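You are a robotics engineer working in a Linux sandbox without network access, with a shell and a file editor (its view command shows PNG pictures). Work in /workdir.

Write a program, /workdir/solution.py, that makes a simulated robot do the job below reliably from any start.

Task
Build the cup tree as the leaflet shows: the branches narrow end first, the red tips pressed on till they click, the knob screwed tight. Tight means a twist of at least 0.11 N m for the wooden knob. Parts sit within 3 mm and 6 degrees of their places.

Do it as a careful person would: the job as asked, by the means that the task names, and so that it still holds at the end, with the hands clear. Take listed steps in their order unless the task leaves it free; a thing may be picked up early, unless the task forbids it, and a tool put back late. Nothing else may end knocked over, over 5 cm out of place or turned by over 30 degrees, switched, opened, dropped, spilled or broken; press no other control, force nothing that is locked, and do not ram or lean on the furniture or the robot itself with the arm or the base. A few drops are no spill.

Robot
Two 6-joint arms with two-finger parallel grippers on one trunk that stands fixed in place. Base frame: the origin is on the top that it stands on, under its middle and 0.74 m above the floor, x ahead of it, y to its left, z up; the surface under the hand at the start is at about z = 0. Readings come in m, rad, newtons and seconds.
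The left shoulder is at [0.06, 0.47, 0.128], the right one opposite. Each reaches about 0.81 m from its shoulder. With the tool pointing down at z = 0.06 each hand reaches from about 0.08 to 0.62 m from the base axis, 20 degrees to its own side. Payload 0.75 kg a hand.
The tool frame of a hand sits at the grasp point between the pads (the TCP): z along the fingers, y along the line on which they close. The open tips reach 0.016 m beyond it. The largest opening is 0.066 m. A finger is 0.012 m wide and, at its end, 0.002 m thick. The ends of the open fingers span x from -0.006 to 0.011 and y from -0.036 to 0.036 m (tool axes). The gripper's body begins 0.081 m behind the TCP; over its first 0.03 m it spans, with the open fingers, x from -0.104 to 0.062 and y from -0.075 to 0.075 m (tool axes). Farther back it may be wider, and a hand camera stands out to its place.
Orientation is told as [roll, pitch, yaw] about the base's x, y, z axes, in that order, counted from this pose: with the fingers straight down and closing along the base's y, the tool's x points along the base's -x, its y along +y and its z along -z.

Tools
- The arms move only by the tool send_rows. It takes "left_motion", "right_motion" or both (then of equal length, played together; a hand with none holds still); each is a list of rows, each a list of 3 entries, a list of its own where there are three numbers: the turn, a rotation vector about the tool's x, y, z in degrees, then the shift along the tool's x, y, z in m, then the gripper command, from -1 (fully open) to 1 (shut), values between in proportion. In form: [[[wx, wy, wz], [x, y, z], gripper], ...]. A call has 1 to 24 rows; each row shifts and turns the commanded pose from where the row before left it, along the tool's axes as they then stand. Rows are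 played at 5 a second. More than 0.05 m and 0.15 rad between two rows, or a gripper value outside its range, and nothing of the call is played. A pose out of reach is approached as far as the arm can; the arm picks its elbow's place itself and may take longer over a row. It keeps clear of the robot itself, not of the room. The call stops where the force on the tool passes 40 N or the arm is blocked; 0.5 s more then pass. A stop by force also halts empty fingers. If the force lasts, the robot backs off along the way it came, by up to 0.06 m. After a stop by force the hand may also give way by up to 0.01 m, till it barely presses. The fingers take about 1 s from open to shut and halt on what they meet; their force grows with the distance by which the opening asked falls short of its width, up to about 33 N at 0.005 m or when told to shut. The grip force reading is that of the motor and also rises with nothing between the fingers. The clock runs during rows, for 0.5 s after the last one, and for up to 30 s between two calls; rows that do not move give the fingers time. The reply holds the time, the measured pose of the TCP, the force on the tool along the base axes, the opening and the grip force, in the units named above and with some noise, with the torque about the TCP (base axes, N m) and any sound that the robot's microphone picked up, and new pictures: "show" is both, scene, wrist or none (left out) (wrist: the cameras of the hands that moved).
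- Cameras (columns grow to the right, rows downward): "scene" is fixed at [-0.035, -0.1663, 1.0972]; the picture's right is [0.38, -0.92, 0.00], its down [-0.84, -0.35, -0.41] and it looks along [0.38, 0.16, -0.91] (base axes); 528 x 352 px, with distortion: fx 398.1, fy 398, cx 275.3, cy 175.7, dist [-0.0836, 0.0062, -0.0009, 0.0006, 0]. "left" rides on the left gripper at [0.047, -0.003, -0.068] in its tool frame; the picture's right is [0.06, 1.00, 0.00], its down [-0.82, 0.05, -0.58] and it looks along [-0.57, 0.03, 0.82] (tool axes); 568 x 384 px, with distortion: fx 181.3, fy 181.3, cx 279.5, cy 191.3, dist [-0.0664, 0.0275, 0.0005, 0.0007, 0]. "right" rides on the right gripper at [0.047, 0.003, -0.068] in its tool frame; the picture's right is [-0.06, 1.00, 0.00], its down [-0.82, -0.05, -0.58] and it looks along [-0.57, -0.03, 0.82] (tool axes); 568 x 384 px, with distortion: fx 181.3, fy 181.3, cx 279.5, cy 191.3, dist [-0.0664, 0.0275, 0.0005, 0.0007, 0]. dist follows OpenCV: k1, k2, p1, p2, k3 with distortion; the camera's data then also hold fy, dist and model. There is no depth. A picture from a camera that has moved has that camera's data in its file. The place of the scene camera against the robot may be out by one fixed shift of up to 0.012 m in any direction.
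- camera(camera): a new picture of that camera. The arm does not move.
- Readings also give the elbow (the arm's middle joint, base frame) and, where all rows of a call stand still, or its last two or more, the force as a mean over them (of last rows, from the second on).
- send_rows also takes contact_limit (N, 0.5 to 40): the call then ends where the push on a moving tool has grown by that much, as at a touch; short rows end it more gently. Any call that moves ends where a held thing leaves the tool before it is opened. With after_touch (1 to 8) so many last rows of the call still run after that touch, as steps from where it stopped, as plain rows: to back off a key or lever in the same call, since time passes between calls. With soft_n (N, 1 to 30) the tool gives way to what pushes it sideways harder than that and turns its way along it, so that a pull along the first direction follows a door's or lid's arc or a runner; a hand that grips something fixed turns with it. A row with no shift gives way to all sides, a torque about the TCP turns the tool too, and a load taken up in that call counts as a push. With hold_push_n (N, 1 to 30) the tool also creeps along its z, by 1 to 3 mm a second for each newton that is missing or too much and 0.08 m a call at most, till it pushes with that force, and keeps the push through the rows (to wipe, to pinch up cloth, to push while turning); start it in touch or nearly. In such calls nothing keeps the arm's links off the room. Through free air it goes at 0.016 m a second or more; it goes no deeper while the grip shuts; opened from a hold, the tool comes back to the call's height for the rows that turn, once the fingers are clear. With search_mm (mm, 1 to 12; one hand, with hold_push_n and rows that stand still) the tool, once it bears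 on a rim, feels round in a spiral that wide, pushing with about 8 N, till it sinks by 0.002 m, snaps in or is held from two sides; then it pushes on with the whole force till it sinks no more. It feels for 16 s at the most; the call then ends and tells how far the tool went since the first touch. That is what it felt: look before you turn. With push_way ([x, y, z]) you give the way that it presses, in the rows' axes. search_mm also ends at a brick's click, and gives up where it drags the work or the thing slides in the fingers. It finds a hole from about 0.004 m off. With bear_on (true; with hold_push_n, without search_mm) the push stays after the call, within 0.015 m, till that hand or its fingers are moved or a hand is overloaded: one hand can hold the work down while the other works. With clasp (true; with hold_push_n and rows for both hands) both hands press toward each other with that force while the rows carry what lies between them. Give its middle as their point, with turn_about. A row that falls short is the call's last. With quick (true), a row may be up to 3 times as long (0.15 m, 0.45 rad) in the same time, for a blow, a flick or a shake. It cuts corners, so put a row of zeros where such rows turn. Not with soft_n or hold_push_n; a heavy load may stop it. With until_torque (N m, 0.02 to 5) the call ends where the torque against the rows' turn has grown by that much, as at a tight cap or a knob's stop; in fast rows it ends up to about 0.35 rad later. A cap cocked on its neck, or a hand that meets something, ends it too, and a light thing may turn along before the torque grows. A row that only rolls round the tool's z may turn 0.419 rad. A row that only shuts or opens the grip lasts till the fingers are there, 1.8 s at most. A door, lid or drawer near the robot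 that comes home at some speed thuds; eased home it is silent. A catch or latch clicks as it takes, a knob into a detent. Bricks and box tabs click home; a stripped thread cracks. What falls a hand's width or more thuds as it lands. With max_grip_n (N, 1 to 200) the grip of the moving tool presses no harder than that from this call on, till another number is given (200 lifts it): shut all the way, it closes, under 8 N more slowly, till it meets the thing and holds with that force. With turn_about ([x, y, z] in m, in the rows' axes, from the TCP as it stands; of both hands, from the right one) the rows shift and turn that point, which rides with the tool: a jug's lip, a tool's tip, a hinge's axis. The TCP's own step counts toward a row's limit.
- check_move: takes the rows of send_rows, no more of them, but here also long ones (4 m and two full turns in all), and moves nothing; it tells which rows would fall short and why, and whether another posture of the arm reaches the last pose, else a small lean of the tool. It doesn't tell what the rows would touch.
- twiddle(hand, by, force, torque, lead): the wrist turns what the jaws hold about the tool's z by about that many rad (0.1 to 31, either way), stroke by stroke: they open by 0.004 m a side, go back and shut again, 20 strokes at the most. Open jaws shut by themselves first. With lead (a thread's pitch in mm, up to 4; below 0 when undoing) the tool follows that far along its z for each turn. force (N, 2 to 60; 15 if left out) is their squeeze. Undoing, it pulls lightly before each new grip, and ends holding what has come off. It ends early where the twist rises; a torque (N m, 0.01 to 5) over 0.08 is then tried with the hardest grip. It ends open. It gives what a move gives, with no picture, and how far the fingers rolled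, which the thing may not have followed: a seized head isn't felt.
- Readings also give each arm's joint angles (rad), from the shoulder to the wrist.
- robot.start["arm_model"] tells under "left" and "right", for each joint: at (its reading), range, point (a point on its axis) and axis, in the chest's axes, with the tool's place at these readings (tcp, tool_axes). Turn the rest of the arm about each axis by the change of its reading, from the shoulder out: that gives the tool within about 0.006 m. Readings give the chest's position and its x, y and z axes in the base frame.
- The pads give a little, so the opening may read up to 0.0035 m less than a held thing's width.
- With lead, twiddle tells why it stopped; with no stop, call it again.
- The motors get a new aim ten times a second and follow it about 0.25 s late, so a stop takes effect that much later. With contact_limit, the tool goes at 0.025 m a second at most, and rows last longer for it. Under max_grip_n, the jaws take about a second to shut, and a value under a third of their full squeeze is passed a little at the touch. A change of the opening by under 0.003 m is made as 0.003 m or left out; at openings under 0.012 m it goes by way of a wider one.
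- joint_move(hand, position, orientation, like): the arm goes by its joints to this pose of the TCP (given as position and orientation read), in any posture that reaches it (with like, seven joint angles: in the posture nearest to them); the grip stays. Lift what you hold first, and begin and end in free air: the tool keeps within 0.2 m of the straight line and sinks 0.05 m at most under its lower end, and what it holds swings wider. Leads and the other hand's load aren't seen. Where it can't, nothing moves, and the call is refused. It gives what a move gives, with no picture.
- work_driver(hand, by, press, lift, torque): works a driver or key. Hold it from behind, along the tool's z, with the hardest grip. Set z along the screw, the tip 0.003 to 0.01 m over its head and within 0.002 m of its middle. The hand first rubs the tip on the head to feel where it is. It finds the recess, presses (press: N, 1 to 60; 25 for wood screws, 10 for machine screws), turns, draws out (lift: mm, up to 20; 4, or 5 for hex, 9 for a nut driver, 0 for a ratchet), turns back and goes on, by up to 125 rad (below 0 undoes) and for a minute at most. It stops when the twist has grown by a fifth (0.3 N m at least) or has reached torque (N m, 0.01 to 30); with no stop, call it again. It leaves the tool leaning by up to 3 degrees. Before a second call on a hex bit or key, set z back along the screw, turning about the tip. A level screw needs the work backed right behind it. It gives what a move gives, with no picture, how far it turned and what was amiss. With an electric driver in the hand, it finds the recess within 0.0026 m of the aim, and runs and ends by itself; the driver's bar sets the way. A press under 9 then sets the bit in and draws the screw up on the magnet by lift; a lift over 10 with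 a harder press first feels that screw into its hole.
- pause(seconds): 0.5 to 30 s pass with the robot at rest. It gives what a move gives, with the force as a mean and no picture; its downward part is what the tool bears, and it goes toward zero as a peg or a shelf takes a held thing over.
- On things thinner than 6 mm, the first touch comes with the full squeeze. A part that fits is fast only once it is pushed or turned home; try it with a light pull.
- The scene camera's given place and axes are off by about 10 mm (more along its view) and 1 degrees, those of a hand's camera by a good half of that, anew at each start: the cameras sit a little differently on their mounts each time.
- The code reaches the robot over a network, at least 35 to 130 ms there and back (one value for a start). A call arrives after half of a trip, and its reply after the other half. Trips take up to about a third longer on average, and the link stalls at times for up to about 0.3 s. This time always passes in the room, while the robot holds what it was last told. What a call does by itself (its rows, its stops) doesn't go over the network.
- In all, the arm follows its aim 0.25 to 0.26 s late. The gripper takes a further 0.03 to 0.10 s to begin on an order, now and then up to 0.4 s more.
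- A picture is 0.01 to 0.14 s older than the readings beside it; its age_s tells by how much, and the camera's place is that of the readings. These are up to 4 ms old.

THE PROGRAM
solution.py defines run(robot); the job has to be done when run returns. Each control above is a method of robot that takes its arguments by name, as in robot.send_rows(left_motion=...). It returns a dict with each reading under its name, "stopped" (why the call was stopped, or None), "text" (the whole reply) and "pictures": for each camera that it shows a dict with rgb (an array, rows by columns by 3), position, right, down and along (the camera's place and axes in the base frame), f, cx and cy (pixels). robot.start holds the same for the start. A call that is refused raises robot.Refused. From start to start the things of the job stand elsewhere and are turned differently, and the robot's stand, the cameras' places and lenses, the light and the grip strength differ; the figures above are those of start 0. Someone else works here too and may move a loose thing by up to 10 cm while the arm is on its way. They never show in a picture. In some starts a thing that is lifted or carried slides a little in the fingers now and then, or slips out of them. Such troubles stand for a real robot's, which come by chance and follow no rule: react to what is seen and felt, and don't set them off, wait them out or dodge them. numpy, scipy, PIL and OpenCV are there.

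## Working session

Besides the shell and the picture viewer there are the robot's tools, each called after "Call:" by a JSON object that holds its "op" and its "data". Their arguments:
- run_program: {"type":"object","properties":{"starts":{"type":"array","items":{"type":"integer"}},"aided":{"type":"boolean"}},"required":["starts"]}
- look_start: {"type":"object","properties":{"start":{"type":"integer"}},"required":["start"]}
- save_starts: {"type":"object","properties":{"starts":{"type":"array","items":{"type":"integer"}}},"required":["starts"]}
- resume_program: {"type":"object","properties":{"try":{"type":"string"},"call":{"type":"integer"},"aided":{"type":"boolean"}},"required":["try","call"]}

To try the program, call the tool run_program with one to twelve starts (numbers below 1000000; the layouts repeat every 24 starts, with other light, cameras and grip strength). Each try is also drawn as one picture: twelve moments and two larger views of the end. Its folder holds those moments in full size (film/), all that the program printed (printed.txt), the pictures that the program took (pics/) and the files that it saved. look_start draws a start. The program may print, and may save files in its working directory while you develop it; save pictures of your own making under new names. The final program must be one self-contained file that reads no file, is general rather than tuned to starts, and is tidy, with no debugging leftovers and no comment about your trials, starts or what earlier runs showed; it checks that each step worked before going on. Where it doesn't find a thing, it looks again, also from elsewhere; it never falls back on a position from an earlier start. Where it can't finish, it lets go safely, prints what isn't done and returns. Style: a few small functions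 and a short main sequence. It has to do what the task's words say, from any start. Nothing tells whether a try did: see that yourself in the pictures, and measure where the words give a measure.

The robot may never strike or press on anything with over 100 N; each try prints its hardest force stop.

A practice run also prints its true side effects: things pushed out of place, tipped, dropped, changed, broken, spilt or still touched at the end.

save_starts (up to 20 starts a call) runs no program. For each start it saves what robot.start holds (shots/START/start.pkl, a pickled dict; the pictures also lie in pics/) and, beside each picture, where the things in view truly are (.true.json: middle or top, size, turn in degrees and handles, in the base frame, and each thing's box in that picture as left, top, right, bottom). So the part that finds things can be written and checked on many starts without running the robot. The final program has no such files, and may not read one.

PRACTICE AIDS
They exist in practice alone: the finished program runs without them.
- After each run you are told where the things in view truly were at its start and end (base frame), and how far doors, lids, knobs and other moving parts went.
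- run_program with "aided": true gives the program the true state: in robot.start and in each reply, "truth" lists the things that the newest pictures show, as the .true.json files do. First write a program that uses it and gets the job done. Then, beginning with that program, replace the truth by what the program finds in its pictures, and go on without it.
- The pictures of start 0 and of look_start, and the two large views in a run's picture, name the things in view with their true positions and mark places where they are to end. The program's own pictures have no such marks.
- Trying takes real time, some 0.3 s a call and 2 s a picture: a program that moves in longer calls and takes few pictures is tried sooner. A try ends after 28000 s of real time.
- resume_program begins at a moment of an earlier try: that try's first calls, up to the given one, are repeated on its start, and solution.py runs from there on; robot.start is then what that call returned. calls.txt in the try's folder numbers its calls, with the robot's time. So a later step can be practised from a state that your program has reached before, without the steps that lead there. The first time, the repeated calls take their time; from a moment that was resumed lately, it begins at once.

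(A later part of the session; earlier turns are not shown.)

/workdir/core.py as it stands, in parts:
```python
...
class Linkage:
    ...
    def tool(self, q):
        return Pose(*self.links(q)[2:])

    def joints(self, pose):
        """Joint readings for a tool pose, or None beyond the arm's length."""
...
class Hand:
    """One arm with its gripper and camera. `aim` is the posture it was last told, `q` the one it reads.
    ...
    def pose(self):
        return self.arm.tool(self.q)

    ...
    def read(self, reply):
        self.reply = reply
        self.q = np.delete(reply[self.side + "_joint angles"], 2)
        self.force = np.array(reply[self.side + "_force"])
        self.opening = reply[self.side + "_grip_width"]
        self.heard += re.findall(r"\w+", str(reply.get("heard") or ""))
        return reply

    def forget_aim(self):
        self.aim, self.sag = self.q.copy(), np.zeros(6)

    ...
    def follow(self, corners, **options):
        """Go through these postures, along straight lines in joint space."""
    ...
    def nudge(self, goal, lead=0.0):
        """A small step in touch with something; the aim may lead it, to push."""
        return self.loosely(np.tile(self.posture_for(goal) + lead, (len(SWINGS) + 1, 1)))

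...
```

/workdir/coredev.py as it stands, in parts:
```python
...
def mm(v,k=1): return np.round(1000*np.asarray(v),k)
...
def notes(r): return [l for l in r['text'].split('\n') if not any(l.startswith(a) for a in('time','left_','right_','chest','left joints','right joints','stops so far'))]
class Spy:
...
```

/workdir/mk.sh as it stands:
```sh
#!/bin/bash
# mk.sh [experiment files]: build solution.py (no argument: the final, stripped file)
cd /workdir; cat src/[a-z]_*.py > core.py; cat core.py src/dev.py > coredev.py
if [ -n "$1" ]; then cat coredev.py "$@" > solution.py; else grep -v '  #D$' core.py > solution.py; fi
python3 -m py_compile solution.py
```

Call:
{"op": "run_program", "data": {"starts": [140,134,132,133,146,120,121,124]}}

```text
start 140: the program ran to its end; ended at 1222 s after 720 calls; force stops 1, the hardest at 40 N; side effects: none; picture: runs/046_start140/film.png
truly, at the start (base frame, m): cup tree stand middle [0.298, 0.125, 0.106], turned 11.0 degrees; steel branch middle [0.199, 0.284, 0.051], turned -104.0 degrees; steel branch middle [0.244, 0.273, 0.051], turned -104.0 degrees; steel branch middle [0.289, 0.262, 0.051], turned -104.0 degrees; steel branch middle [0.333, 0.251, 0.051], turned -104.0 degrees; red tip cap middle [0.164, 0.108, 0.01], turned 179.0 degrees; red tip cap middle [0.244, -0.041, 0.01], turned -176.0 degrees; red tip cap middle [0.314, -0.117, 0.01], turned -169.0 degrees; red tip cap middle [0.317, -0.003, 0.01], turned 80.0 degrees; wooden branch holder middle [0.266, 0.267, 0.012], turned -14.0 degrees; white rack base middle [0.325, -0.55, 0.02], turned -90.0 degrees; long bright tube middle [0.291, -0.28, 0.022], turned -90.0 degrees; long bright tube middle [0.322, -0.28, 0.022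], turned -90.0 degrees; long bright tube middle [0.26, -0.28, 0.022], turned -90.0 degrees; long bright tube middle [0.229, -0.28, 0.022], turned -90.0 degrees; black side rail middle [0.38, -0.29, 0.017], turned 0.0 degrees
truly, at the end (base frame, m): cup tree stand middle [0.294, 0.135, 0.106], turned -142.0 degrees; steel branch middle [0.255, 0.104, 0.116], turned 146.0 degrees; steel branch middle [0.334, 0.165, 0.116], turned -19.0 degrees; steel branch middle [0.263, 0.174, 0.171], turned 57.0 degrees; steel branch middle [0.325, 0.095, 0.171], turned -130.0 degrees; red tip cap middle [0.244, 0.198, 0.2], turned -103.0 degrees; red tip cap middle [0.231, 0.084, 0.145], turned 93.0 degrees; red tip cap middle [0.358, 0.185, 0.145], turned -59.0 degrees; red tip cap middle [0.344, 0.071, 0.2], turned 139.0 degrees; wooden knob middle [0.294, 0.135, 0.218], turned -150.0 degrees; white rack base middle [0.325, -0.55, 0.02], turned -90.0 degrees; long bright tube middle [0.291, -0.28, 0.022], turned -90.0 degrees; long bright tube middle [0.322, -0.28, 0.022], turned -90.0 degrees; long bright tube middle [0.26, -0.28, 0.022], turned -90.0 degrees; long bright tube middle [0.229, -0.28, 0.022], turned -90.0 degrees; black side rail middle [0.38, -0.29, 0.017], turned 0.0 degrees
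Trouble: the knob is not where it was
The cup tree is built.

start 134: the program ran to its end; ended at 1701 s after 1016 calls; force stops 2, the hardest at 47 N; side effects: none; picture: runs/046_start134/film.png
truly, at the start (base frame, m): cup tree stand middle [0.367, 0.032, 0.106], turned -83.0 degrees; steel branch middle [0.272, 0.252, 0.051], turned -92.0 degrees; steel branch middle [0.318, 0.25, 0.051], turned -92.0 degrees; steel branch middle [0.364, 0.249, 0.051], turned -92.0 degrees; steel branch middle [0.41, 0.247, 0.051], turned -92.0 degrees; red tip cap middle [0.264, 0.071, 0.01], turned 105.0 degrees; red tip cap middle [0.211, 0.078, 0.01], turned 128.0 degrees; red tip cap middle [0.124, -0.069, 0.01], turned 7.0 degrees; red tip cap middle [0.374, -0.097, 0.01], turned -66.0 degrees; wooden knob middle [0.418, 0.165, 0.018], turned -123.0 degrees; wooden branch holder middle [0.341, 0.25, 0.012], turned -2.0 degrees; long bright tube middle [0.322, -0.28, 0.022], turned -90.0 degrees; long bright tube middle [0.291, -0.28, 0.022], turned -90.0 degrees; long bright tube middle [0.26, -0.28, 0.022], turned -90.0 degrees; black side rail middle [0.38, -0.29, 0.017], turned 0.0 degrees; long bright tube middle [0.229, -0.28, 0.022], turned -90.0 degrees
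truly, at the end (base frame, m): cup tree stand middle [0.308, 0.102, 0.106], turned -146.0 degrees; steel branch middle [0.336, 0.061, 0.171], turned -112.0 degrees; steel branch middle [0.349, 0.13, 0.116], turned -25.0 degrees; steel branch middle [0.267, 0.074, 0.116], turned 155.0 degrees; steel branch middle [0.28, 0.143, 0.171], turned 54.0 degrees; red tip cap middle [0.354, 0.035, 0.2], turned -127.0 degrees; red tip cap middle [0.376, 0.147, 0.145], turned 160.0 degrees; red tip cap middle [0.241, 0.057, 0.145], turned 16.0 degrees; red tip cap middle [0.262, 0.169, 0.2], turned 39.0 degrees; wooden knob middle [0.308, 0.102, 0.218], turned -74.0 degrees; white rack base middle [0.325, -0.55, 0.02], turned -90.0 degrees; long bright tube middle [0.291, -0.28, 0.022], turned -90.0 degrees; long bright tube middle [0.322, -0.28, 0.022], turned -90.0 degrees; long bright tube middle [0.26, -0.28, 0.022], turned -90.0 degrees; long bright tube middle [0.229, -0.28, 0.022], turned -90.0 degrees; black side rail middle [0.38, -0.29, 0.017], turned 0.0 degrees
Trouble: the left hand cannot go that way
Trouble: the left hand cannot go that way
Trouble: the left hand cannot go that way
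Trouble: the left hand cannot go that way
Trouble: the left hand cannot go that way
Trouble: the left hand was stopped
The cup tree is built.

start 132: the program ran to its end; ended at 1020 s after 595 calls; force stops 1, the hardest at 40 N; side effects: none; picture: runs/046_start132/film.png
truly, at the start (base frame, m): cup tree stand middle [0.141, 0.156, 0.106], turned -180.0 degrees; steel branch middle [0.295, 0.339, 0.051], turned -89.0 degrees; steel branch middle [0.341, 0.339, 0.051], turned -89.0 degrees; steel branch middle [0.387, 0.34, 0.051], turned -89.0 degrees; steel branch middle [0.433, 0.34, 0.051], turned -89.0 degrees; red tip cap middle [0.37, 0.063, 0.01], turned 24.0 degrees; red tip cap middle [0.446, 0.113, 0.01], turned -42.0 degrees; red tip cap middle [0.524, 0.269, 0.01], turned 36.0 degrees; red tip cap middle [0.305, 0.274, 0.01], turned -3.0 degrees; wooden knob middle [0.468, 0.025, 0.018], turned -122.0 degrees; white rack base middle [0.375, -0.5, 0.02], turned -90.0 degrees; wooden branch holder middle [0.364, 0.339, 0.012], turned 1.0 degrees; long bright tube middle [0.31, -0.23, 0.022], turned -90.0 degrees; long bright tube middle [0.279, -0.23, 0.022], turned -90.0 degrees; long bright tube middle [0.341, -0.23, 0.022], turned -90.0 degrees; long bright tube middle [0.248, -0.23, 0.022], turned -90.0 degrees
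truly, at the end (base frame, m): cup tree stand middle [0.129, 0.156, 0.106], turned 164.0 degrees; steel branch middle [0.081, 0.169, 0.116], turned 91.0 degrees; steel branch middle [0.143, 0.203, 0.171], turned 18.0 degrees; steel branch middle [0.115, 0.108, 0.171], turned 177.0 degrees; steel branch middle [0.177, 0.142, 0.116], turned -91.0 degrees; red tip cap middle [0.051, 0.178, 0.145], turned -111.0 degrees; red tip cap middle [0.207, 0.133, 0.145], turned 18.0 degrees; red tip cap middle [0.106, 0.078, 0.2], turned -31.0 degrees; red tip cap middle [0.152, 0.233, 0.2], turned 162.0 degrees; wooden knob middle [0.129, 0.156, 0.218], turned -32.0 degrees; white rack base middle [0.375, -0.5, 0.02], turned -90.0 degrees; wooden branch holder middle [0.357, 0.342, 0.012], turned 0.0 degrees; long bright tube middle [0.31, -0.23, 0.022], turned -90.0 degrees; long bright tube middle [0.279, -0.23, 0.022], turned -90.0 degrees; long bright tube middle [0.341, -0.23, 0.022], turned -90.0 degrees; long bright tube middle [0.248, -0.23, 0.022], turned -90.0 degrees
The cup tree is built.

start 133: the program ran to its end; ended at 1285 s after 740 calls; force stops 1, the hardest at 40 N; side effects: none; picture: runs/046_start133/film.png
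truly, at the start (base frame, m): cup tree stand middle [0.222, -0.022, 0.106], turned 159.0 degrees; steel branch middle [0.139, 0.199, 0.051], turned -96.0 degrees; steel branch middle [0.185, 0.195, 0.051], turned -96.0 degrees; steel branch middle [0.23, 0.191, 0.051], turned -96.0 degrees; steel branch middle [0.276, 0.186, 0.051], turned -96.0 degrees; red tip cap middle [0.224, 0.098, 0.01], turned 6.0 degrees; red tip cap middle [0.398, -0.147, 0.01], turned -80.0 degrees; red tip cap middle [0.449, 0.007, 0.01], turned 152.0 degrees; red tip cap middle [0.381, 0.046, 0.01], turned 90.0 degrees; wooden knob middle [0.396, 0.144, 0.018], turned -72.0 degrees; wooden branch holder middle [0.208, 0.193, 0.012], turned -6.0 degrees; leaflet middle [0.561, 0.249, 0.133], turned -90.0 degrees; long bright tube middle [0.272, -0.28, 0.022], turned -90.0 degrees; long bright tube middle [0.241, -0.28, 0.022], turned -90.0 degrees; long bright tube middle [0.21, -0.28, 0.022], turned -90.0 degrees; black side rail middle [0.33, -0.29, 0.017], turned 0.0 degrees
truly, at the end (base frame, m): cup tree stand middle [0.164, 0.008, 0.106], turned 25.0 degrees; steel branch middle [0.21, 0.029, 0.116], turned -9.0 degrees; steel branch middle [0.143, 0.053, 0.171], turned 116.0 degrees; steel branch middle [0.119, -0.013, 0.116], turned 149.0 degrees; steel branch middle [0.185, -0.037, 0.171], turned -121.0 degrees; red tip cap middle [0.238, 0.041, 0.145], turned 71.0 degrees; red tip cap middle [0.13, 0.082, 0.2], turned 87.0 degrees; red tip cap middle [0.198, -0.066, 0.2], turned 120.0 degrees; red tip cap middle [0.09, -0.026, 0.145], turned -30.0 degrees; wooden knob middle [0.164, 0.008, 0.218], turned 9.0 degrees; white rack base middle [0.275, -0.55, 0.02], turned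 -90.0 degrees; long bright tube middle [0.272, -0.28, 0.022], turned -90.0 degrees; black side rail middle [0.33, -0.29, 0.017], turned 0.0 degrees; long bright tube middle [0.241, -0.28, 0.022], turned -90.0 degrees; teal locking strip middle [0.382, -0.315, 0.007], turned 0.0 degrees; long bright tube middle [0.21, -0.28, 0.022], turned -90.0 degrees
The cup tree is built.

start 146: the program ran to its end; ended at 1112 s after 633 calls; force stops 1, the hardest at 40 N; side effects: none; picture: runs/046_start146/film.png
truly, at the start (base frame, m): cup tree stand middle [0.335, 0.124, 0.106], turned -5.0 degrees; steel branch middle [0.345, 0.338, 0.051], turned -76.0 degrees; steel branch middle [0.39, 0.349, 0.051], turned -76.0 degrees; steel branch middle [0.435, 0.36, 0.051], turned -76.0 degrees; steel branch middle [0.479, 0.371, 0.051], turned -76.0 degrees; red tip cap middle [0.203, 0.226, 0.01], turned 169.0 degrees; red tip cap middle [0.332, -0.039, 0.01], turned -72.0 degrees; red tip cap middle [0.235, 0.164, 0.01], turned -87.0 degrees; red tip cap middle [0.146, 0.078, 0.01], turned 138.0 degrees; wooden knob middle [0.408, -0.009, 0.018], turned -123.0 degrees; white rack base middle [0.325, -0.5, 0.02], turned -90.0 degrees; wooden branch holder middle [0.412, 0.354, 0.012], turned 14.0 degrees; long bright tube middle [0.291, -0.23, 0.022], turned -90.0 degrees; long bright tube middle [0.322, -0.23, 0.022], turned -90.0 degrees; long bright tube middle [0.26, -0.23, 0.022], turned -90.0 degrees; long bright tube middle [0.229, -0.23, 0.022], turned -90.0 degrees
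truly, at the end (base frame, m): cup tree stand middle [0.326, 0.126, 0.106], turned -33.0 degrees; steel branch middle [0.353, 0.168, 0.171], turned 0.0 degrees; steel branch middle [0.299, 0.084, 0.171], turned 177.0 degrees; steel branch middle [0.284, 0.153, 0.116], turned 77.0 degrees; steel branch middle [0.368, 0.099, 0.116], turned -103.0 degrees; red tip cap middle [0.281, 0.058, 0.2], turned 156.0 degrees; red tip cap middle [0.257, 0.169, 0.145], turned 66.0 degrees; red tip cap middle [0.37, 0.194, 0.2], turned 82.0 degrees; red tip cap middle [0.394, 0.083, 0.145], turned -151.0 degrees; wooden knob middle [0.326, 0.126, 0.218], turned 59.0 degrees; white rack base middle [0.325, -0.5, 0.02], turned -90.0 degrees; wooden branch holder middle [0.402, 0.355, 0.012], turned 13.0 degrees; long bright tube middle [0.291, -0.23, 0.022], turned -90.0 degrees; long bright tube middle [0.322, -0.23, 0.022], turned -90.0 degrees; long bright tube middle [0.26, -0.23, 0.022], turned -90.0 degrees; long bright tube middle [0.229, -0.23, 0.022], turned -90.0 degrees
The cup tree is built.

start 120: the program ran to its end; ended at 1158 s after 642 calls; force stops 1, the hardest at 40 N; side effects: none; picture: runs/046_start120/film.png
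truly, at the start (base frame, m): cup tree stand middle [0.225, 0.172, 0.106], turned 104.0 degrees; steel branch middle [0.273, 0.353, 0.051], turned -75.0 degrees; steel branch middle [0.317, 0.364, 0.051], turned -75.0 degrees; steel branch middle [0.362, 0.376, 0.051], turned -75.0 degrees; steel branch middle [0.406, 0.387, 0.051], turned -75.0 degrees; red tip cap middle [0.368, 0.09, 0.01], turned -108.0 degrees; red tip cap middle [0.308, 0.031, 0.01], turned 145.0 degrees; red tip cap middle [0.056, 0.196, 0.01], turned -175.0 degrees; red tip cap middle [0.048, 0.132, 0.01], turned -134.0 degrees; wooden knob middle [0.386, 0.262, 0.018], turned 137.0 degrees; white rack base middle [0.275, -0.5, 0.02], turned -90.0 degrees; leaflet middle [0.579, -0.5, 0.133], turned -90.0 degrees; wooden branch holder middle [0.34, 0.37, 0.012], turned 15.0 degrees; long bright tube middle [0.272, -0.23, 0.022], turned -90.0 degrees; teal locking strip middle [0.382, -0.265, 0.007], turned 0.0 degrees; black side rail middle [0.33, -0.24, 0.017], turned 0.0 degrees
truly, at the end (base frame, m): cup tree stand middle [0.221, 0.185, 0.106], turned -55.0 degrees; steel branch middle [0.262, 0.213, 0.171], turned -24.0 degrees; steel branch middle [0.192, 0.225, 0.116], turned 68.0 degrees; steel branch middle [0.25, 0.144, 0.116], turned -125.0 degrees; steel branch middle [0.18, 0.156, 0.171], turned 142.0 degrees; red tip cap middle [0.174, 0.251, 0.145], turned 69.0 degrees; red tip cap middle [0.287, 0.231, 0.2], turned 144.0 degrees; red tip cap middle [0.155, 0.137, 0.2], turned 110.0 degrees; red tip cap middle [0.268, 0.119, 0.145], turned -139.0 degrees; wooden knob middle [0.221, 0.185, 0.218], turned -145.0 degrees; white rack base middle [0.275, -0.5, 0.02],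 turned -90.0 degrees; wooden branch holder middle [0.334, 0.373, 0.012], turned 14.0 degrees; leaflet middle [0.579, -0.5, 0.133], turned -90.0 degrees; long bright tube middle [0.272, -0.23, 0.022], turned -90.0 degrees; teal locking strip middle [0.382, -0.265, 0.007], turned 0.0 degrees; black side rail middle [0.33, -0.24, 0.017], turned 0.0 degrees
Trouble: the red tip is not where it was
The cup tree is built.

start 121: the program ran to its end; ended at 1257 s after 718 calls; force stops 0; side effects: none; picture: runs/046_start121/film.png
truly, at the start (base frame, m): cup tree stand middle [0.164, 0.134, 0.106], turned 180.0 degrees; steel branch middle [0.308, 0.263, 0.051], turned -56.0 degrees; steel branch middle [0.347, 0.289, 0.051], turned -56.0 degrees; steel branch middle [0.385, 0.315, 0.051], turned -56.0 degrees; steel branch middle [0.423, 0.34, 0.051], turned -56.0 degrees; red tip cap middle [0.33, -0.01, 0.01], turned -56.0 degrees; red tip cap middle [0.257, 0.07, 0.01], turned 79.0 degrees; red tip cap middle [0.436, 0.173, 0.01], turned -134.0 degrees; red tip cap middle [0.231, -0.072, 0.01], turned -169.0 degrees; wooden knob middle [0.396, -0.104, 0.018], turned 3.0 degrees; white rack base middle [0.325, -0.55, 0.02], turned -90.0 degrees; wooden branch holder middle [0.366, 0.302, 0.012], turned 34.0 degrees; long bright tube middle [0.291, -0.28, 0.022], turned -90.0 degrees; long bright tube middle [0.322, -0.28, 0.022], turned -90.0 degrees; long bright tube middle [0.26, -0.28, 0.022], turned -90.0 degrees; long bright tube middle [0.229, -0.28, 0.022], turned -90.0 degrees
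truly, at the end (base frame, m): cup tree stand middle [0.162, 0.139, 0.106], turned 148.0 degrees; steel branch middle [0.12, 0.166, 0.116], turned 119.0 degrees; steel branch middle [0.204, 0.113, 0.116], turned -61.0 degrees; steel branch middle [0.189, 0.181, 0.171], turned 20.0 degrees; steel branch middle [0.135, 0.097, 0.171], turned -178.0 degrees; red tip cap middle [0.231, 0.096, 0.145], turned -52.0 degrees; red tip cap middle [0.206, 0.207, 0.2], turned -94.0 degrees; red tip cap middle [0.119, 0.071, 0.2], turned 144.0 degrees; red tip cap middle [0.093, 0.183, 0.145], turned 48.0 degrees; wooden knob middle [0.162, 0.139, 0.218], turned 154.0 degrees; white rack base middle [0.325, -0.55, 0.02], turned -90.0 degrees; long bright tube middle [0.291, -0.28, 0.022], turned -90.0 degrees; long bright tube middle [0.322, -0.28, 0.022], turned -90.0 degrees; wooden branch holder middle [0.362, 0.306, 0.012], turned 33.0 degrees; long bright tube middle [0.26, -0.28, 0.022], turned -90.0 degrees; long bright tube middle [0.229, -0.28, 0.022], turned -90.0 degrees
Trouble: the red tip is not where it was
The cup tree is built.

start 124: the program ran to its end; ended at 1778 s after 923 calls; force stops 0; side effects: none; picture: runs/046_start124/film.png
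truly, at the start (base frame, m): cup tree stand middle [0.287, 0.107, 0.106], turned 111.0 degrees; steel branch middle [0.207, 0.268, 0.051], turned -90.0 degrees; steel branch middle [0.253, 0.267, 0.051], turned -90.0 degrees; steel branch middle [0.299, 0.267, 0.051], turned -90.0 degrees; steel branch middle [0.345, 0.267, 0.051], turned -90.0 degrees; red tip cap middle [0.099, 0.096, 0.01], turned 88.0 degrees; red tip cap middle [0.422, 0.153, 0.01], turned -92.0 degrees; red tip cap middle [0.198, -0.028, 0.01], turned 170.0 degrees; red tip cap middle [0.331, -0.065, 0.01], turned 110.0 degrees; wooden knob middle [0.421, 0.07, 0.018], turned -167.0 degrees; wooden branch holder middle [0.276, 0.267, 0.012], turned 0.0 degrees; white rack base middle [0.275, -0.55, 0.02], turned -90.0 degrees; leaflet middle [0.566, 0.122, 0.133], turned -87.0 degrees; long bright tube middle [0.272, -0.28, 0.022], turned -90.0 degrees; black side rail middle [0.33, -0.29, 0.017], turned 0.0 degrees; long bright tube middle [0.241, -0.28, 0.022], turned -90.0 degrees
truly, at the end (base frame, m): cup tree stand middle [0.29, 0.115, 0.106], turned -120.0 degrees; steel branch middle [0.315, 0.158, 0.116], turned 10.0 degrees; steel branch middle [0.334, 0.09, 0.171], turned -83.0 degrees; steel branch middle [0.265, 0.072, 0.116], turned 167.0 degrees; steel branch middle [0.247, 0.14, 0.171], turned 77.0 degrees; red tip cap middle [0.361, 0.074, 0.2], turned -159.0 degrees; red tip cap middle [0.25, 0.045, 0.145], turned -140.0 degrees; red tip cap middle [0.331, 0.185, 0.145], turned -157.0 degrees; red tip cap middle [0.22, 0.155, 0.2], turned 148.0 degrees; wooden knob middle [0.29, 0.115, 0.218], turned 42.0 degrees; white rack base middle [0.275, -0.55, 0.02], turned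 -90.0 degrees; long bright tube middle [0.272, -0.28, 0.022], turned -90.0 degrees; black side rail middle [0.33, -0.29, 0.017], turned 0.0 degrees; long bright tube middle [0.241, -0.28, 0.022], turned -90.0 degrees; teal locking strip middle [0.382, -0.315, 0.007], turned 0.0 degrees; long bright tube middle [0.21, -0.28, 0.022], turned -90.0 degrees
Trouble: neither hand can get at the red tip
Trouble: no clear way for the arm
Trouble: the red tip cannot be brought to its place as it is held
The cup tree is built.
```

```bash
cd /workdir && cp solution.py good_dev_046.py; grep -n -B7 "Trouble" runs/046_start134/dbg.txt | grep -v -e "  feed" -e "colour" | cut -c1-200 | head -70
```

```text
4-[26] stand 0.7 434 [-2.3 -0.1  0.2] [ 0.2 -0.2 -0. ]
5-[36] lifted 2.4 30.0 [-10.5  19.5 -18.4] 0.0214 angle 0.0 shift [-20.  60.   0.] [ 1.07  0.54  0.87 -0.26  1.58 -2.14]
6-[37]    NOTE send_rows ['stopped in row 5 (left hand): the force on the tool passed its limit at 40 N (the readings are from after the stop); the commanded pose is now the measured one']
7-[39]    NOTE send_rows ["left hand out of reach, approached as far as the arm can: row 1 (row 1: the arm can't take that pose from this posture; short by 0.0 m and 0.052 rad)"]
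8-[40] expect [354.4  39.8   0. ] -83.7
9-[41] locate 0.69 [351.   41.6   0. ] -82.6
10-[44] stand 0.69 434 [3.9 1.5 0.6] [0.  0.  0.1]
11:[54] Trouble: the left hand cannot go that way
--
19-[77] branches [0.67, 0.63, 0.59, 0.63]
20-[77] found [('bra', 0.27, 0.25), ('bra', 0.316, 0.248), ('bra', 0.362, 0.246), ('bra', 0.408, 0.244), ('red', 0.26, 0.068), ('red', 0.207, 0.076), ('red', 0.119, -0.072), ('red', 0.369, -0.101), ('
21-[80] stand 0.69 433 [ 0.5 -0.1  0.9] [-0.1  0.   0.4]
22:[86] Trouble: the left hand cannot go that way
--
30-[109] branches [0.59, 0.58, 0.55, 0.58]
31-[109] found [('bra', 0.27, 0.25), ('bra', 0.316, 0.248), ('bra', 0.362, 0.247), ('bra', 0.408, 0.245), ('red', 0.207, 0.075), ('red', 0.26, 0.068), ('red', 0.119, -0.073), ('red', 0.37, -0.1), ('kn
32-[112] stand 0.68 438 [ 0.2 -0.3  0.8] [-0.   0.   0.3]
33:[123] Trouble: the left hand cannot go that way
--
41-[146] branches [0.56, 0.6, 0.58, 0.6]
42-[146] found [('bra', 0.27, 0.251), ('bra', 0.316, 0.249), ('bra', 0.362, 0.247), ('bra', 0.408, 0.244), ('red', 0.207, 0.076), ('red', 0.261, 0.068), ('red', 0.119, -0.071), ('red', 0.369, -0.1), (
43-[149] stand 0.68 444 [ 1.1 -0.5  1.2] [-0.1 -0.   0.1]
44:[159] Trouble: the left hand cannot go that way
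--
52-[183] branches [0.6, 0.59, 0.57, 0.59]
53-[183] found [('bra', 0.269, 0.25), ('bra', 0.315, 0.247), ('bra', 0.361, 0.245), ('bra', 0.408, 0.244), ('red', 0.261, 0.068), ('red', 0.208, 0.076), ('red', 0.369, -0.1), ('red', 0.119, -0.071), (
54-[186] stand 0.69 437 [ 0.8 -0.7  1.2] [-0.1 -0.   0.5]
55:[193] Trouble: the left hand cannot go that way
--
63-[216] branches [0.54, 0.6, 0.62, 0.61]
64-[216] found [('bra', 0.27, 0.249), ('bra', 0.316, 0.248), ('bra', 0.362, 0.246), ('bra', 0.408, 0.244), ('red', 0.207, 0.076), ('red', 0.26, 0.068), ('red', 0.118, -0.072), ('red', 0.37, -0.101), (
65-[219] stand 0.68 468 [ 0.3 -0.2  0.3] [ 0.  -0.   0.5]
66-[220]    NOTE send_rows ['stopped in row 4 (left hand): the force on the tool passed its limit at 47 N (the readings are from after the stop); the commanded pose is now the measured one']
67:[220] Trouble: the left hand was stopped
```

```bash
cd /workdir && grep -e Trouble -e found -e inspect -e rests -e bring -e "\] put" -e expect -e "\] grip" -e "NOTE" runs/046_start124/dbg.txt | grep -v "heard: snap'" | cut -c1-230 | head -60
```

```text
[23] found [('bra', 0.202, 0.265), ('bra', 0.248, 0.264), ('bra', 0.294, 0.262), ('bra', 0.34, 0.261), ('red', 0.415, 0.146), ('red', 0.091, 0.093), ('red', 0.188, -0.032), ('red', 0.321, -0.071), ('kno', 0.413, 0.064)] [[0.47, 0.
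[32] grip 0.0112
[70] grip 0.0112
[112] expect [284.  103.4   0. ] -24.6
[121] grip 0.0112
[155] grip 0.0112
[192] grip 0.0165
[246] grip 0.0165
[317] expect [284.2 106.9   0. ] 156.1
[328] grip 0.0168
[367] bring right 20.0
[396] grip 0.0165
[399] put [120. -40.   0.] [0. 0. 1.] [-0.07  0.4  -0.92]
[424] inspect red tip 4 [37. 39. 37. 52. 24. 31. 30. 48. 43. 50. 39. 42. 32. 32.]
[424] rests [118.3   2.7   9.1] 42.1 90.0
[424] Trouble: neither hand can get at the red tip
[449] found [('red', 0.118, 0.004), ('kno', 0.413, 0.063)] [[0.47, 0.11], [0.47, -0.57]]
[458] found [('red', 0.119, 0.004), ('kno', 0.413, 0.064)] [[0.47, 0.1], [0.47, -0.57]]
[468] inspect red tip 4 [67. 66. 51. 53. 59. 82. 74. 55. 69. 55. 61. 92. 72. 58.]
[468] rests [114.7   1.5   9.1] -79.7 90.0
[468] bring right 54.0
[486] grip 0.0168
[489] put [120. -10.   0.] [0. 0. 1.] [-0.62  0.52 -0.58]
[519] inspect red tip 4 [ 85. 135.  50.  56.  47.  75.  74.  33.  60.  67.  41.  70.  70.  37.]
[519] rests [101.8   8.3   9.5] -151.2 180.0
[519] bring left 144.0
[534] grip 0.0168
[537] put [ 64.7 161.8   9.1] [-0.5   0.87  0.  ] [-0.4   0.7  -0.59]
[537] Trouble: no clear way for the arm
[539]    NOTE send_rows ['left hand out of reach, approached as far as the arm can: row 3 (row 3: joint 5 at its end (1 is at the shoulder); short by 0.005 m and 0.0 rad)']
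[563] found [('kno', 0.413, 0.064)] [[0.47, 0.11], [0.47, -0.57]]
[563] Trouble: the red tip cannot be brought to its place as it is held
[587] found [('kno', 0.414, 0.063)] [[0.47, -0.58], [0.47, 0.11], [0.66, -0.41]]
[587] put [350.5 380.    9.1] [1. 0. 0.] [ 0.81  0.1  -0.58]
[621] expect [284.3 107.6   0. ] -112.7
[630] inspect red tip 4 [ 38.  33. 112.  98.  12.  48.  31.  47.  73.  66.  11.  36.  30.  61.]
[630] rests [361.1 384.7   9.1] 1.5 90.0
[630] bring left 54.0
[646] grip 0.0168
[649] put [360. 380.   0.] [0. 0. 1.] [-0.4  -0.69 -0.6 ]
[672] inspect red tip 4 [113.  96.  67.  45.  35.  44.  22.  54.  75.  55.  40.  39.  45.  42.]
[672] rests [357.4 374.3   9.5] -179.9 0.0
[683] grip 0.0168
[734] inspect knob 4 [122.  44.   1.   4.   2.  20.  45.  51.  48.  38.  18.  25.   2.  23.  -3.  -3.  18.  -3.  58.  43.  54.  43.  16.  14.  -2.  -9.]
[734] rests [413.   63.5  17.5] 6.3 0.0
[734] bring right 50.0
[750] grip 0.0323
[753] put [150. -40.   0.] [0. 0. 1.] [-0.66  0.38 -0.64]
[780] inspect knob 4 [123.  15.  -4.  -9. -17. -13.   0.   2.  -7.   1. -16.   3.   2. -15. -24. -28.  -9.  -7.  13.   4.  -6.  -0.  -9.  -7.  -7.   1.]
[780] rests [144.6 -38.6  17.5] 52.9 0.0
[793] grip 0.032
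[890]    NOTE send_rows ['stopped in row 14 (left hand): the torque grew by the amount asked; the commanded pose is now the measured one']
[922] found [] [[0.47, -0.57], [0.47, 0.1]]
```

```bash
cd /workdir && sed -n 1,12p runs/046_start134/dbg.txt | cut -c1-250; sed -n 64,90p runs/046_start134/dbg.txt | grep -v colour | cut -c1-200; cat d2.py; python3 d2.py 046_start134 24 54 2>&1 | cut -c1-200 | head -40
```

```text
[23] calibrated 11 [ 0. -3. -0. 19. 16. -7.] [363.5  28.5   0. ] -83.0
[23] branches [0.62, 0.61, 0.61, 0.63]
[23] found [('bra', 0.27, 0.25), ('bra', 0.316, 0.248), ('bra', 0.362, 0.246), ('bra', 0.408, 0.244), ('red', 0.26, 0.067), ('red', 0.207, 0.075), ('red', 0.119, -0.072), ('red', 0.369, -0.102), ('kno', 0.415, 0.161)] [[0.52, 0.23], [0.53, -0.56]]
[26] stand 0.7 434 [-2.3 -0.1  0.2] [ 0.2 -0.2 -0. ]
[36] lifted 2.4 30.0 [-10.5  19.5 -18.4] 0.0214 angle 0.0 shift [-20.  60.   0.] [ 1.07  0.54  0.87 -0.26  1.58 -2.14]
[37]    NOTE send_rows ['stopped in row 5 (left hand): the force on the tool passed its limit at 40 N (the readings are from after the stop); the commanded pose is now the measured one']
[39]    NOTE send_rows ["left hand out of reach, approached as far as the arm can: row 1 (row 1: the arm can't take that pose from this posture; short by 0.0 m and 0.052 rad)"]
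[40] expect [354.4  39.8   0. ] -83.7
[41] locate 0.69 [351.   41.6   0. ] -82.6
[44] stand 0.69 434 [3.9 1.5 0.6] [0.  0.  0.1]
[54] Trouble: the left hand cannot go that way
[77] locate 0.7 [354.1  46.    0. ] -83.6
[216] found [('bra', 0.27, 0.249), ('bra', 0.316, 0.248), ('bra', 0.362, 0.246), ('bra', 0.408, 0.244), ('red', 0.207, 0.076), ('red', 0.26, 0.068), ('red', 0.118, -0.072), ('red', 0.37, -0.101), ('kn
[219] stand 0.68 468 [ 0.3 -0.2  0.3] [ 0.  -0.   0.5]
[220]    NOTE send_rows ['stopped in row 4 (left hand): the force on the tool passed its limit at 47 N (the readings are from after the stop); the commanded pose is now the measured one']
[220] Trouble: the left hand was stopped
[244] locate 0.69 [350.6  50.4   0. ] -85.1
[244] tree [0.17, 0.22, 0.31, 0.23]
[244] branches [0.63, 0.57, 0.6, 0.64]
[244] found [('bra', 0.27, 0.249), ('bra', 0.315, 0.247), ('bra', 0.362, 0.246), ('bra', 0.408, 0.244), ('red', 0.26, 0.068), ('red', 0.207, 0.076), ('red', 0.118, -0.072), ('red', 0.369, -0.101), ('k
[247] stand 0.7 466 [0.7 1.  0.7] [0.2 0.1 0.5]
[255] lifted 1.1 30.0 [-12.7  19.4 -19.1] 0.0214 angle 0.0 shift [-5. 40.  0.] [ 0.97  0.64  0.66 -0.02  1.85  0.01]
[259] expect [348.5  86.1   0. ] -84.6
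[260] locate 0.67 [351.1  80.8   0. ] -86.9
[263] stand 0.7 467 [0.2 0.3 0.9] [0.1 0.  0. ]
[274] lifted 5.8 24.0 [-12.   15.5 -17.8] 0.0214 angle 1.8 shift [-5.5  9.6  0. ] [ 0.93  0.47  0.94 -0.02  1.72 -0.05]
[279] expect [346.6  91.4   0. ] -84.6
[280] locate 0.68 [345.9  93.1   0. ] -85.3
[280] handy {2: 2.44, 3: 2.44}
[283] see branch 0.64 102 [ 3.2 -0.5 -1.6]
[286] see branch 0.63 104 [-1.1 -0.3 -1.7]
[290] reached [ 0.5 -0.2  0.1] spin 320.0 3.06
[291] grip 0.011
[294] hold 0.73 0.73 0.73 1 [29.2  0.1 75.1] [0.  0.  0.1] 20.4
import pickle,sys,glob,numpy as np
from coredev import *
d=glob.glob(f'runs/{sys.argv[1]}*')[0]
M=pickle.load(open(d+'/moves.pkl','rb')); 
T={int(l.split()[0]):float(l.split()[1]) for l in open(d+'/calls.txt') if l[0].isdigit()}
a,b=T[int(sys.argv[2])],T[int(sys.argv[3])]
for s,t,aim,q,f,ok,k in M:
    L=Linkage(s)
    if a-.1<=t<=b+.1 or (len(sys.argv)>4 and not ok): e,w,p,R=L.links(q); print(round(t,1),s[0],'tcp',mm(p,0),'lag',mm(L.tool(aim).p-p,0),'z',np.round(R[:,2],2),'el',mm(e,0),'wr',mm(w,0),np.round(f[:3],0),ok,k)
33.6 l tcp [215.  13. 315.] lag [2. 0. 2.] z [ 0.54  0.08 -0.84] el [ 80. 270. 358.] wr [108.  -2. 482.] [ -2.  17. -10.] True {}
39.0 l tcp [367.  29. 222.] lag [-1.  1.  0.] z [ 0.32 -0.01 -0.95] el [161. 289. 353.] wr [304.  32. 412.] [ 5. -8.  6.] True {}
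40.0 l tcp [363.  30. 200.] lag [-4.  1. 10.] z [ 0.32 -0.03 -0.95] el [155. 298. 362.] wr [300.  36. 390.] [ 10. -17.   4.] True {}
41.0 l tcp [363.  28. 188.] lag [-2.  0. -2.] z [ 0.31 -0.02 -0.95] el [157. 294. 358.] wr [302.  32. 378.] [-3.  6. -0.] True {}
42.0 l tcp [363.  29. 194.] lag [-2.  1. 17.] z [ 0.31 -0.02 -0.95] el [157. 295. 360.] wr [301.  34. 384.] [ 0. -0. -6.] True {}
42.8 l tcp [363.  29. 193.] lag [-2.  1.  4.] z [ 0.31 -0.02 -0.95] el [157. 295. 360.] wr [301.  33. 383.] [  6. -10.   4.] True {}
44.0 l tcp [364.  29. 193.] lag [-3.  1.  5.] z [ 0.31 -0.02 -0.95] el [156. 296. 360.] wr [301.  34. 382.] [ 5. -8.  2.] True {}
44.9 l tcp [362.  32. 191.] lag [-1. -2. 12.] z [ 0.3  -0.01 -0.95] el [157. 295. 360.] wr [301.  33. 382.] [ -7.  16. -14.] True {}
45.7 l tcp [361.  32. 196.] lag [ 0. -2. 13.] z [ 0.3  -0.01 -0.96] el [157. 295. 359.] wr [302.  33. 387.] [-10.  19. -17.] True {}
46.5 l tcp [361.  32. 201.] lag [ 0. -2. 14.] z [ 0.29 -0.01 -0.96] el [158. 294. 358.] wr [302.  33. 392.] [ -9.  18. -18.] True {}
47.4 l tcp [361.  31. 207.] lag [ 0. -2. 14.] z [ 0.3  -0.01 -0.96] el [158. 293. 357.] wr [302.  33. 398.] [-10.  19. -18.] True {}
48.2 l tcp [361.  31. 213.] lag [ 0. -1. 14.] z [ 0.29 -0.   -0.96] el [159. 291. 356.] wr [302.  32. 404.] [-10.  20. -18.] True {}
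49.7 l tcp [355.  41. 193.] lag [0. 0. 0.] z [ 0.28  0.02 -0.96] el [155. 299. 363.] wr [300.  37. 385.] [-10.  16.  -7.] False {}
49.7 l tcp [355.  41. 193.] lag [0. 0. 0.] z [ 0.28  0.02 -0.96] el [155. 299. 363.] wr [300.  37. 385.] [-10.  16.  -7.] True {}
51.9 l tcp [357.  40. 193.] lag [ -2.   1. -30.] z [ 0.31 -0.02 -0.95] el [150. 306. 370.] wr [294.  44. 383.] [-5.  5. 23.] True {}
53.9 l tcp [356.  40. 192.] lag [0. 0. 0.] z [ 0.31 -0.02 -0.95] el [150. 306. 370.] wr [294.  43. 382.] [ 3. -5.  2.] False {}
55.1 l tcp [356.  40. 190.] lag [ 0. -0. 33.] z [ 0.31 -0.02 -0.95] el [150. 306. 370.] wr [294.  43. 379.] [-4.  9. -6.] True {}
57.5 l tcp [356.  39. 191.] lag [-0.  1. 32.] z [ 0.31 -0.02 -0.95] el [150. 306. 370.] wr [294.  43. 380.] [ 3. -5.  2.] True {}
61.8 l tcp [355.  42. 195.] lag [ 1. -1. 28.] z [ 0.02  0.01 -1.  ] el [185. 285. 336.] wr [350.  41. 394.] [-10.  14.  -5.] True {}
62.8 l tcp [360.  41. 192.] lag [ 2. -1. 28.] z [ 0.02 -0.   -1.  ] el [188. 284. 334.] wr [355.  42. 392.] [-9. 15. -6.] True {}
63.6 l tcp [359.  44. 195.] lag [-1.  2. 38.] z [ 0.02 -0.   -1.  ] el [187. 286. 337.] wr [354.  44. 395.] [ 13. -19.   5.] True {}
64.6 l tcp [360.  41. 192.] lag [ 1.  0. 27.] z [ 0.02 -0.   -1.  ] el [189. 283. 333.] wr [356.  41. 391.] [-11.  16.  -8.] True {}
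65.5 l tcp [359.  42. 194.] lag [-1.  3. 38.] z [ 0.03 -0.01 -1.  ] el [187. 286. 337.] wr [354.  44. 394.] [ 12. -17.   6.] True {}
66.3 l tcp [359.  42. 192.] lag [ 1.  0. 27.] z [ 0.02  0.   -1.  ] el [189. 284. 334.] wr [356.  41. 392.] [-9. 13. -7.] True {}
67.1 l tcp [359.  43. 192.] lag [-0.  3. 40.] z [ 0.02 -0.   -1.  ] el [187. 285. 336.] wr [355.  43. 392.] [ 13. -20.   6.] True {}
68.3 l tcp [358.  43. 194.] lag [ 1.  3. 39.] z [ 0.03 -0.   -1.  ] el [186. 287. 338.] wr [353.  44. 393.] [ 13. -18.   7.] True {}
69.1 l tcp [357.  45. 196.] lag [ 3. -0. 43.] z [ 0.02  0.01 -1.  ] el [186. 287. 338.] wr [353.  44. 395.] [-10.  14. -18.] True {}
69.9 l tcp [356.  46. 206.] lag [ 3. -0. 39.] z [ 0.02  0.   -1.  ] el [186. 287. 338.] wr [351.  46. 405.] [-13.  19. -19.] True {}
70.7 l tcp [357.  46. 211.] lag [ 2. -1. 39.] z [ 0.02  0.   -1.  ] el [188. 284. 334.] wr [353.  45. 411.] [-14.  19. -19.] True {}
```

View /workdir/runs/046_start134/film.png

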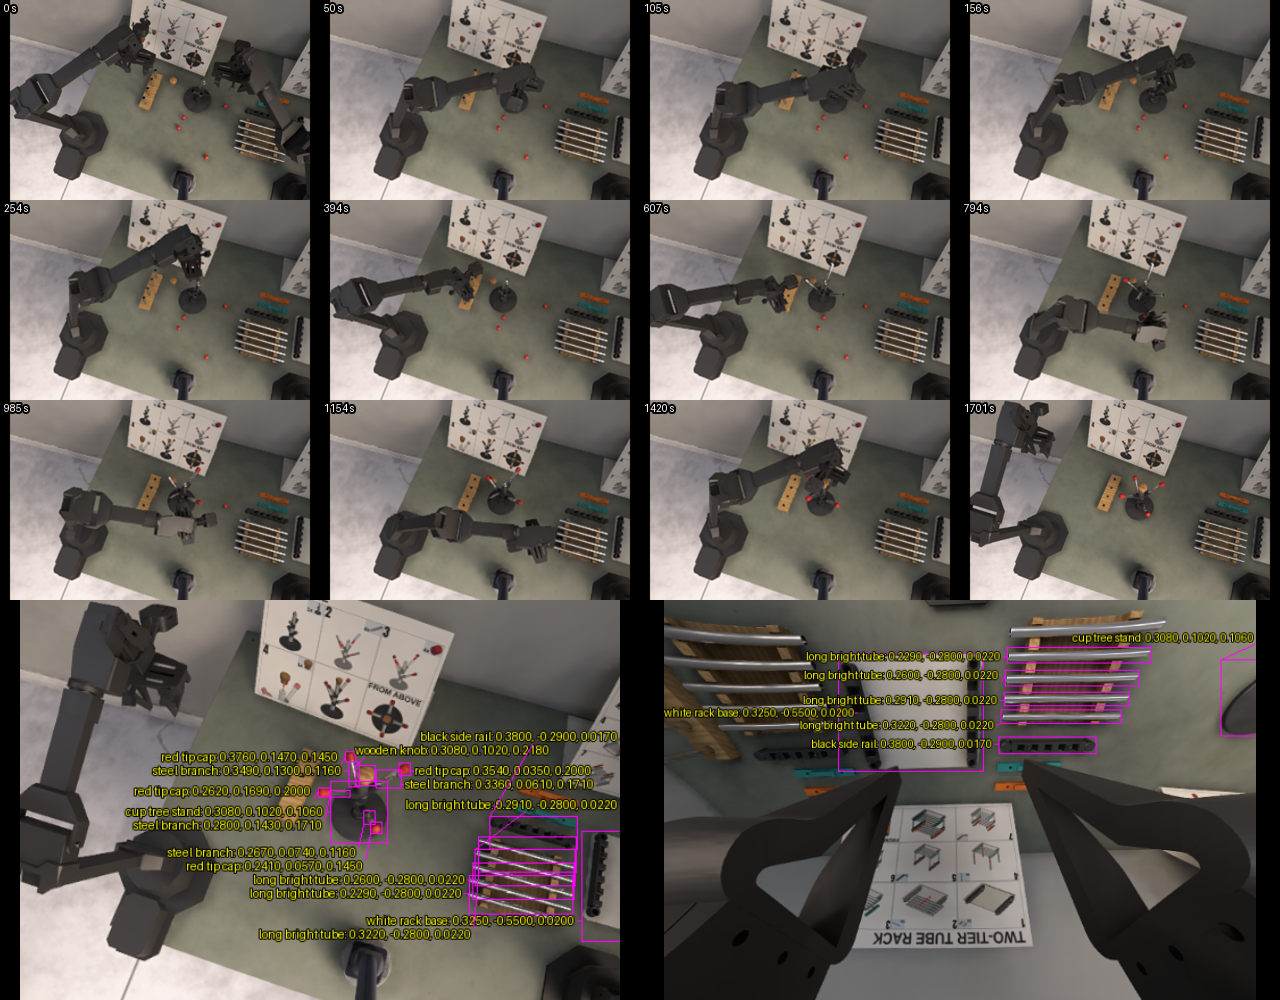

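```bash
cd /workdir; grep -l joint_move ex/*.py *.py | head; grep -h "out of reach" runs/0[34]*/dbg.txt | cut -c1-260 | sed -e 's/^\[[0-9]*\] *NOTE//' | sort | uniq -c | sort -rn | head -12; ls ex
```

```text
      1  send_rows ['left hand out of reach, approached as far as the arm can: row 3 (row 3: joint 5 at its end (1 is at the shoulder); short by 0.005 m and 0.0 rad)']
      1  send_rows ["left hand out of reach, approached as far as the arm can: row 2 (row 2: the arm would meet the robot's body; short by 0.011 m and 0.0 rad)"]
      1  send_rows ["left hand out of reach, approached as far as the arm can: row 1 (row 1: the arm would meet the robot's body; short by 0.003 m and 0.0 rad)"]
      1  send_rows ["left hand out of reach, approached as far as the arm can: row 1 (row 1: the arm can't take that pose from this posture; short by 0.0 m and 0.052 rad)"]
appr.py
common.py
common2.py
depth.py
dith.py
drop.py
e1.py
e10.py
e11.py
e2.py
e3.py
e4.py
e5.py
e6.py
e7.py
e8.py
e9.py
knob.py
main.py
shake.py
slip.py
twist.py
```

```bash
cd /workdir && sed -n '/\[367\] bring/,/\[424\] rests/p' runs/046_start124/dbg.txt | cut -c1-200; python3 d2.py 046_start124 400 419 | cut -c1-75,120-170
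```

```text
[367] bring right 20.0
[387] calibrated 9 [ -0.   1.  -3.  44. -27. -24.] [286.6 118.6   0. ] 158.6
[387] helper 0.3 [  59.2 -481.9  128. ]
[391] see red tip 0.81 66 [ 8.2  3.7 -1.5]
[393] see red tip 0.76 66 [ 0.7  0.7 -1.6]
[395] reached [-0.3 -0.  -0.6] spin 60.0 2.64
[396] grip 0.0165
[399] hold 0.68 0.8 0.8 1 [ 8.3 -0.1 21.7] [ 0.   0.  -0.1] 23.7
[399] put [120. -40.   0.] [0. 0. 1.] [-0.07  0.4  -0.92]
[401] hold 0.78 0.78 0.79 2 [ 8.2 -0.  21.8] [-0.1 -0.   0.1] 23.5
[411]   feed 2.0 -1.1 [ 1.9 -1.6  1.1] [ 0.4 -0.2 -0.4]
[424] inspect red tip 4 [37. 39. 37. 52. 24. 31. 30. 48. 43. 50. 39. 42. 32. 32.]
[424] rests [118.3   2.7   9.1] 42.1 90.0
645.9 r tcp [132. -38.  68.] lag [-6.  1. -2.] z [-0.04  0.35 -0.93] el [  1. 4.] True {}
647.5 r tcp [125. -40.  15.] lag [-7.  2.  0.] z [-0.06  0.34 -0.94] el [  2. 4.] True {}
648.7 r tcp [124. -36.  28.] lag [-5.  8. 18.] z [-0.06  0.36 -0.93] el [    0. -7.] True {}
649.6 r tcp [124. -35.  30.] lag [-4.  1. 12.] z [-0.06  0.36 -0.93] el [   11. -6.] True {}
652.0 r tcp [125. -38.  26.] lag [-4.  5. 10.] z [-0.06  0.36 -0.93] el [   -2. -3.] True {'touching': True}
654.4 r tcp [124. -38.  25.] lag [-4.  5. 10.] z [-0.06  0.36 -0.93] el [   -2. -4.] True {'touching': True}
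656.9 r tcp [124. -36.  25.] lag [-4.  4.  9.] z [-0.06  0.36 -0.93] el [    5. -0.] True {'touching': True}
659.3 r tcp [126. -36.  26.] lag [-6.  4.  7.] z [-0.05  0.36 -0.93] el [    2. -1.] True {'touching': True}
661.7 r tcp [123. -37.  24.] lag [-4.  4. 10.] z [-0.06  0.36 -0.93] el [    5. -2.] True {'touching': True}
664.2 r tcp [124. -37.  24.] lag [-4.  5.  9.] z [-0.05  0.36 -0.93] el [    2. -1.] True {'touching': True}
666.6 r tcp [125. -35.  24.] lag [-6.  2.  7.] z [-0.05  0.37 -0.93] el [   -0.  0.] True {'touching': True}
669.0 r tcp [124. -37.  25.] lag [-4.  5. 10.] z [-0.05  0.36 -0.93] el [    4. -2.] True {'touching': True}
670.5 r tcp [124. -37.  25.] lag [-4.  5. 10.] z [-0.05  0.36 -0.93] el [   -1.  0.] True {}
672.1 r tcp [125. -39.  78.] lag [-3.  6. 16.] z [-0.05  0.35 -0.94] el [    1. -6.] True {}
676.2 r tcp [ 306. -467.  319.] lag [-5. -3.  4.] z [-0.03  0.   -1.  ] el  1. -0. -5.] True {}
682.4 l tcp [134.  21. 110.] lag [ 0. -1. -4.] z [-0.09 -0.54 -0.84] el [ 84.] True {}
684.4 l tcp [146. -21. 130.] lag [-1. -4. -0.] z [-0.12 -0.12 -0.99] el [103.] True {}
```

```bash
cd /workdir && cat > ex/jm.py <<'E'
def run(robot):
    robot=Spy(robot); h=Hand(robot,'left')
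    A=h.arm.tool(np.array([0.6,0.3,1.2,0.1,1.6,0.5]))
    h.follow([h.arm.joints(A)]); 
    def rest(tag):
        h.sag=np.zeros(6); h.nudge(A); print(tag,mm(h.pose.p-A.p),mm(h.aim-h.q))
    rest('first'); rest('again')
    for k in range(2):
        h.read(robot.send_rows(left_motion=[[[0,3,0],[0.01,0,0.03],-1]]))
        print('desynced',mm(h.pose.p-A.p))
        r=h.reply; before=h.q.copy(); t=r['time']
        h.forget_aim()
        r=h.read(robot.joint_move(hand='left',position=r['left_position'],orientation=r['left_orientation'],like=r['left_joint angles']))
        print('null move',mm(h.q-before),r['time']-t,notes(r))
        h.follow([h.arm.joints(A)]); rest('after')
    # out of reach on purpose
    rows=[[[0,0,0],(A.R.T@np.array([0.03,-0.02,0.01])).tolist(),-1]]*8
    r=h.read(robot.send_rows(left_motion=rows)); print(notes(r),r['stopped'],mm(h.pose.p-A.p))
    h.forget_aim(); h.follow([h.arm.joints(A)]); rest('after out of reach, no resync')
    r=h.read(robot.send_rows(left_motion=rows)); print(notes(r),r['stopped'],mm(h.pose.p-A.p))
    h.forget_aim()
    try:
        r=h.read(robot.joint_move(hand='left',position=r['left_position'],orientation=r['left_orientation'],like=r['left_joint angles'])); print(notes(r))
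    except robot.Refused as e: print('refused',e)
    h.follow([h.arm.joints(A)]); rest('after out of reach, resync')
E
./mk.sh ex/jm.py
```

```text
(no output)
```

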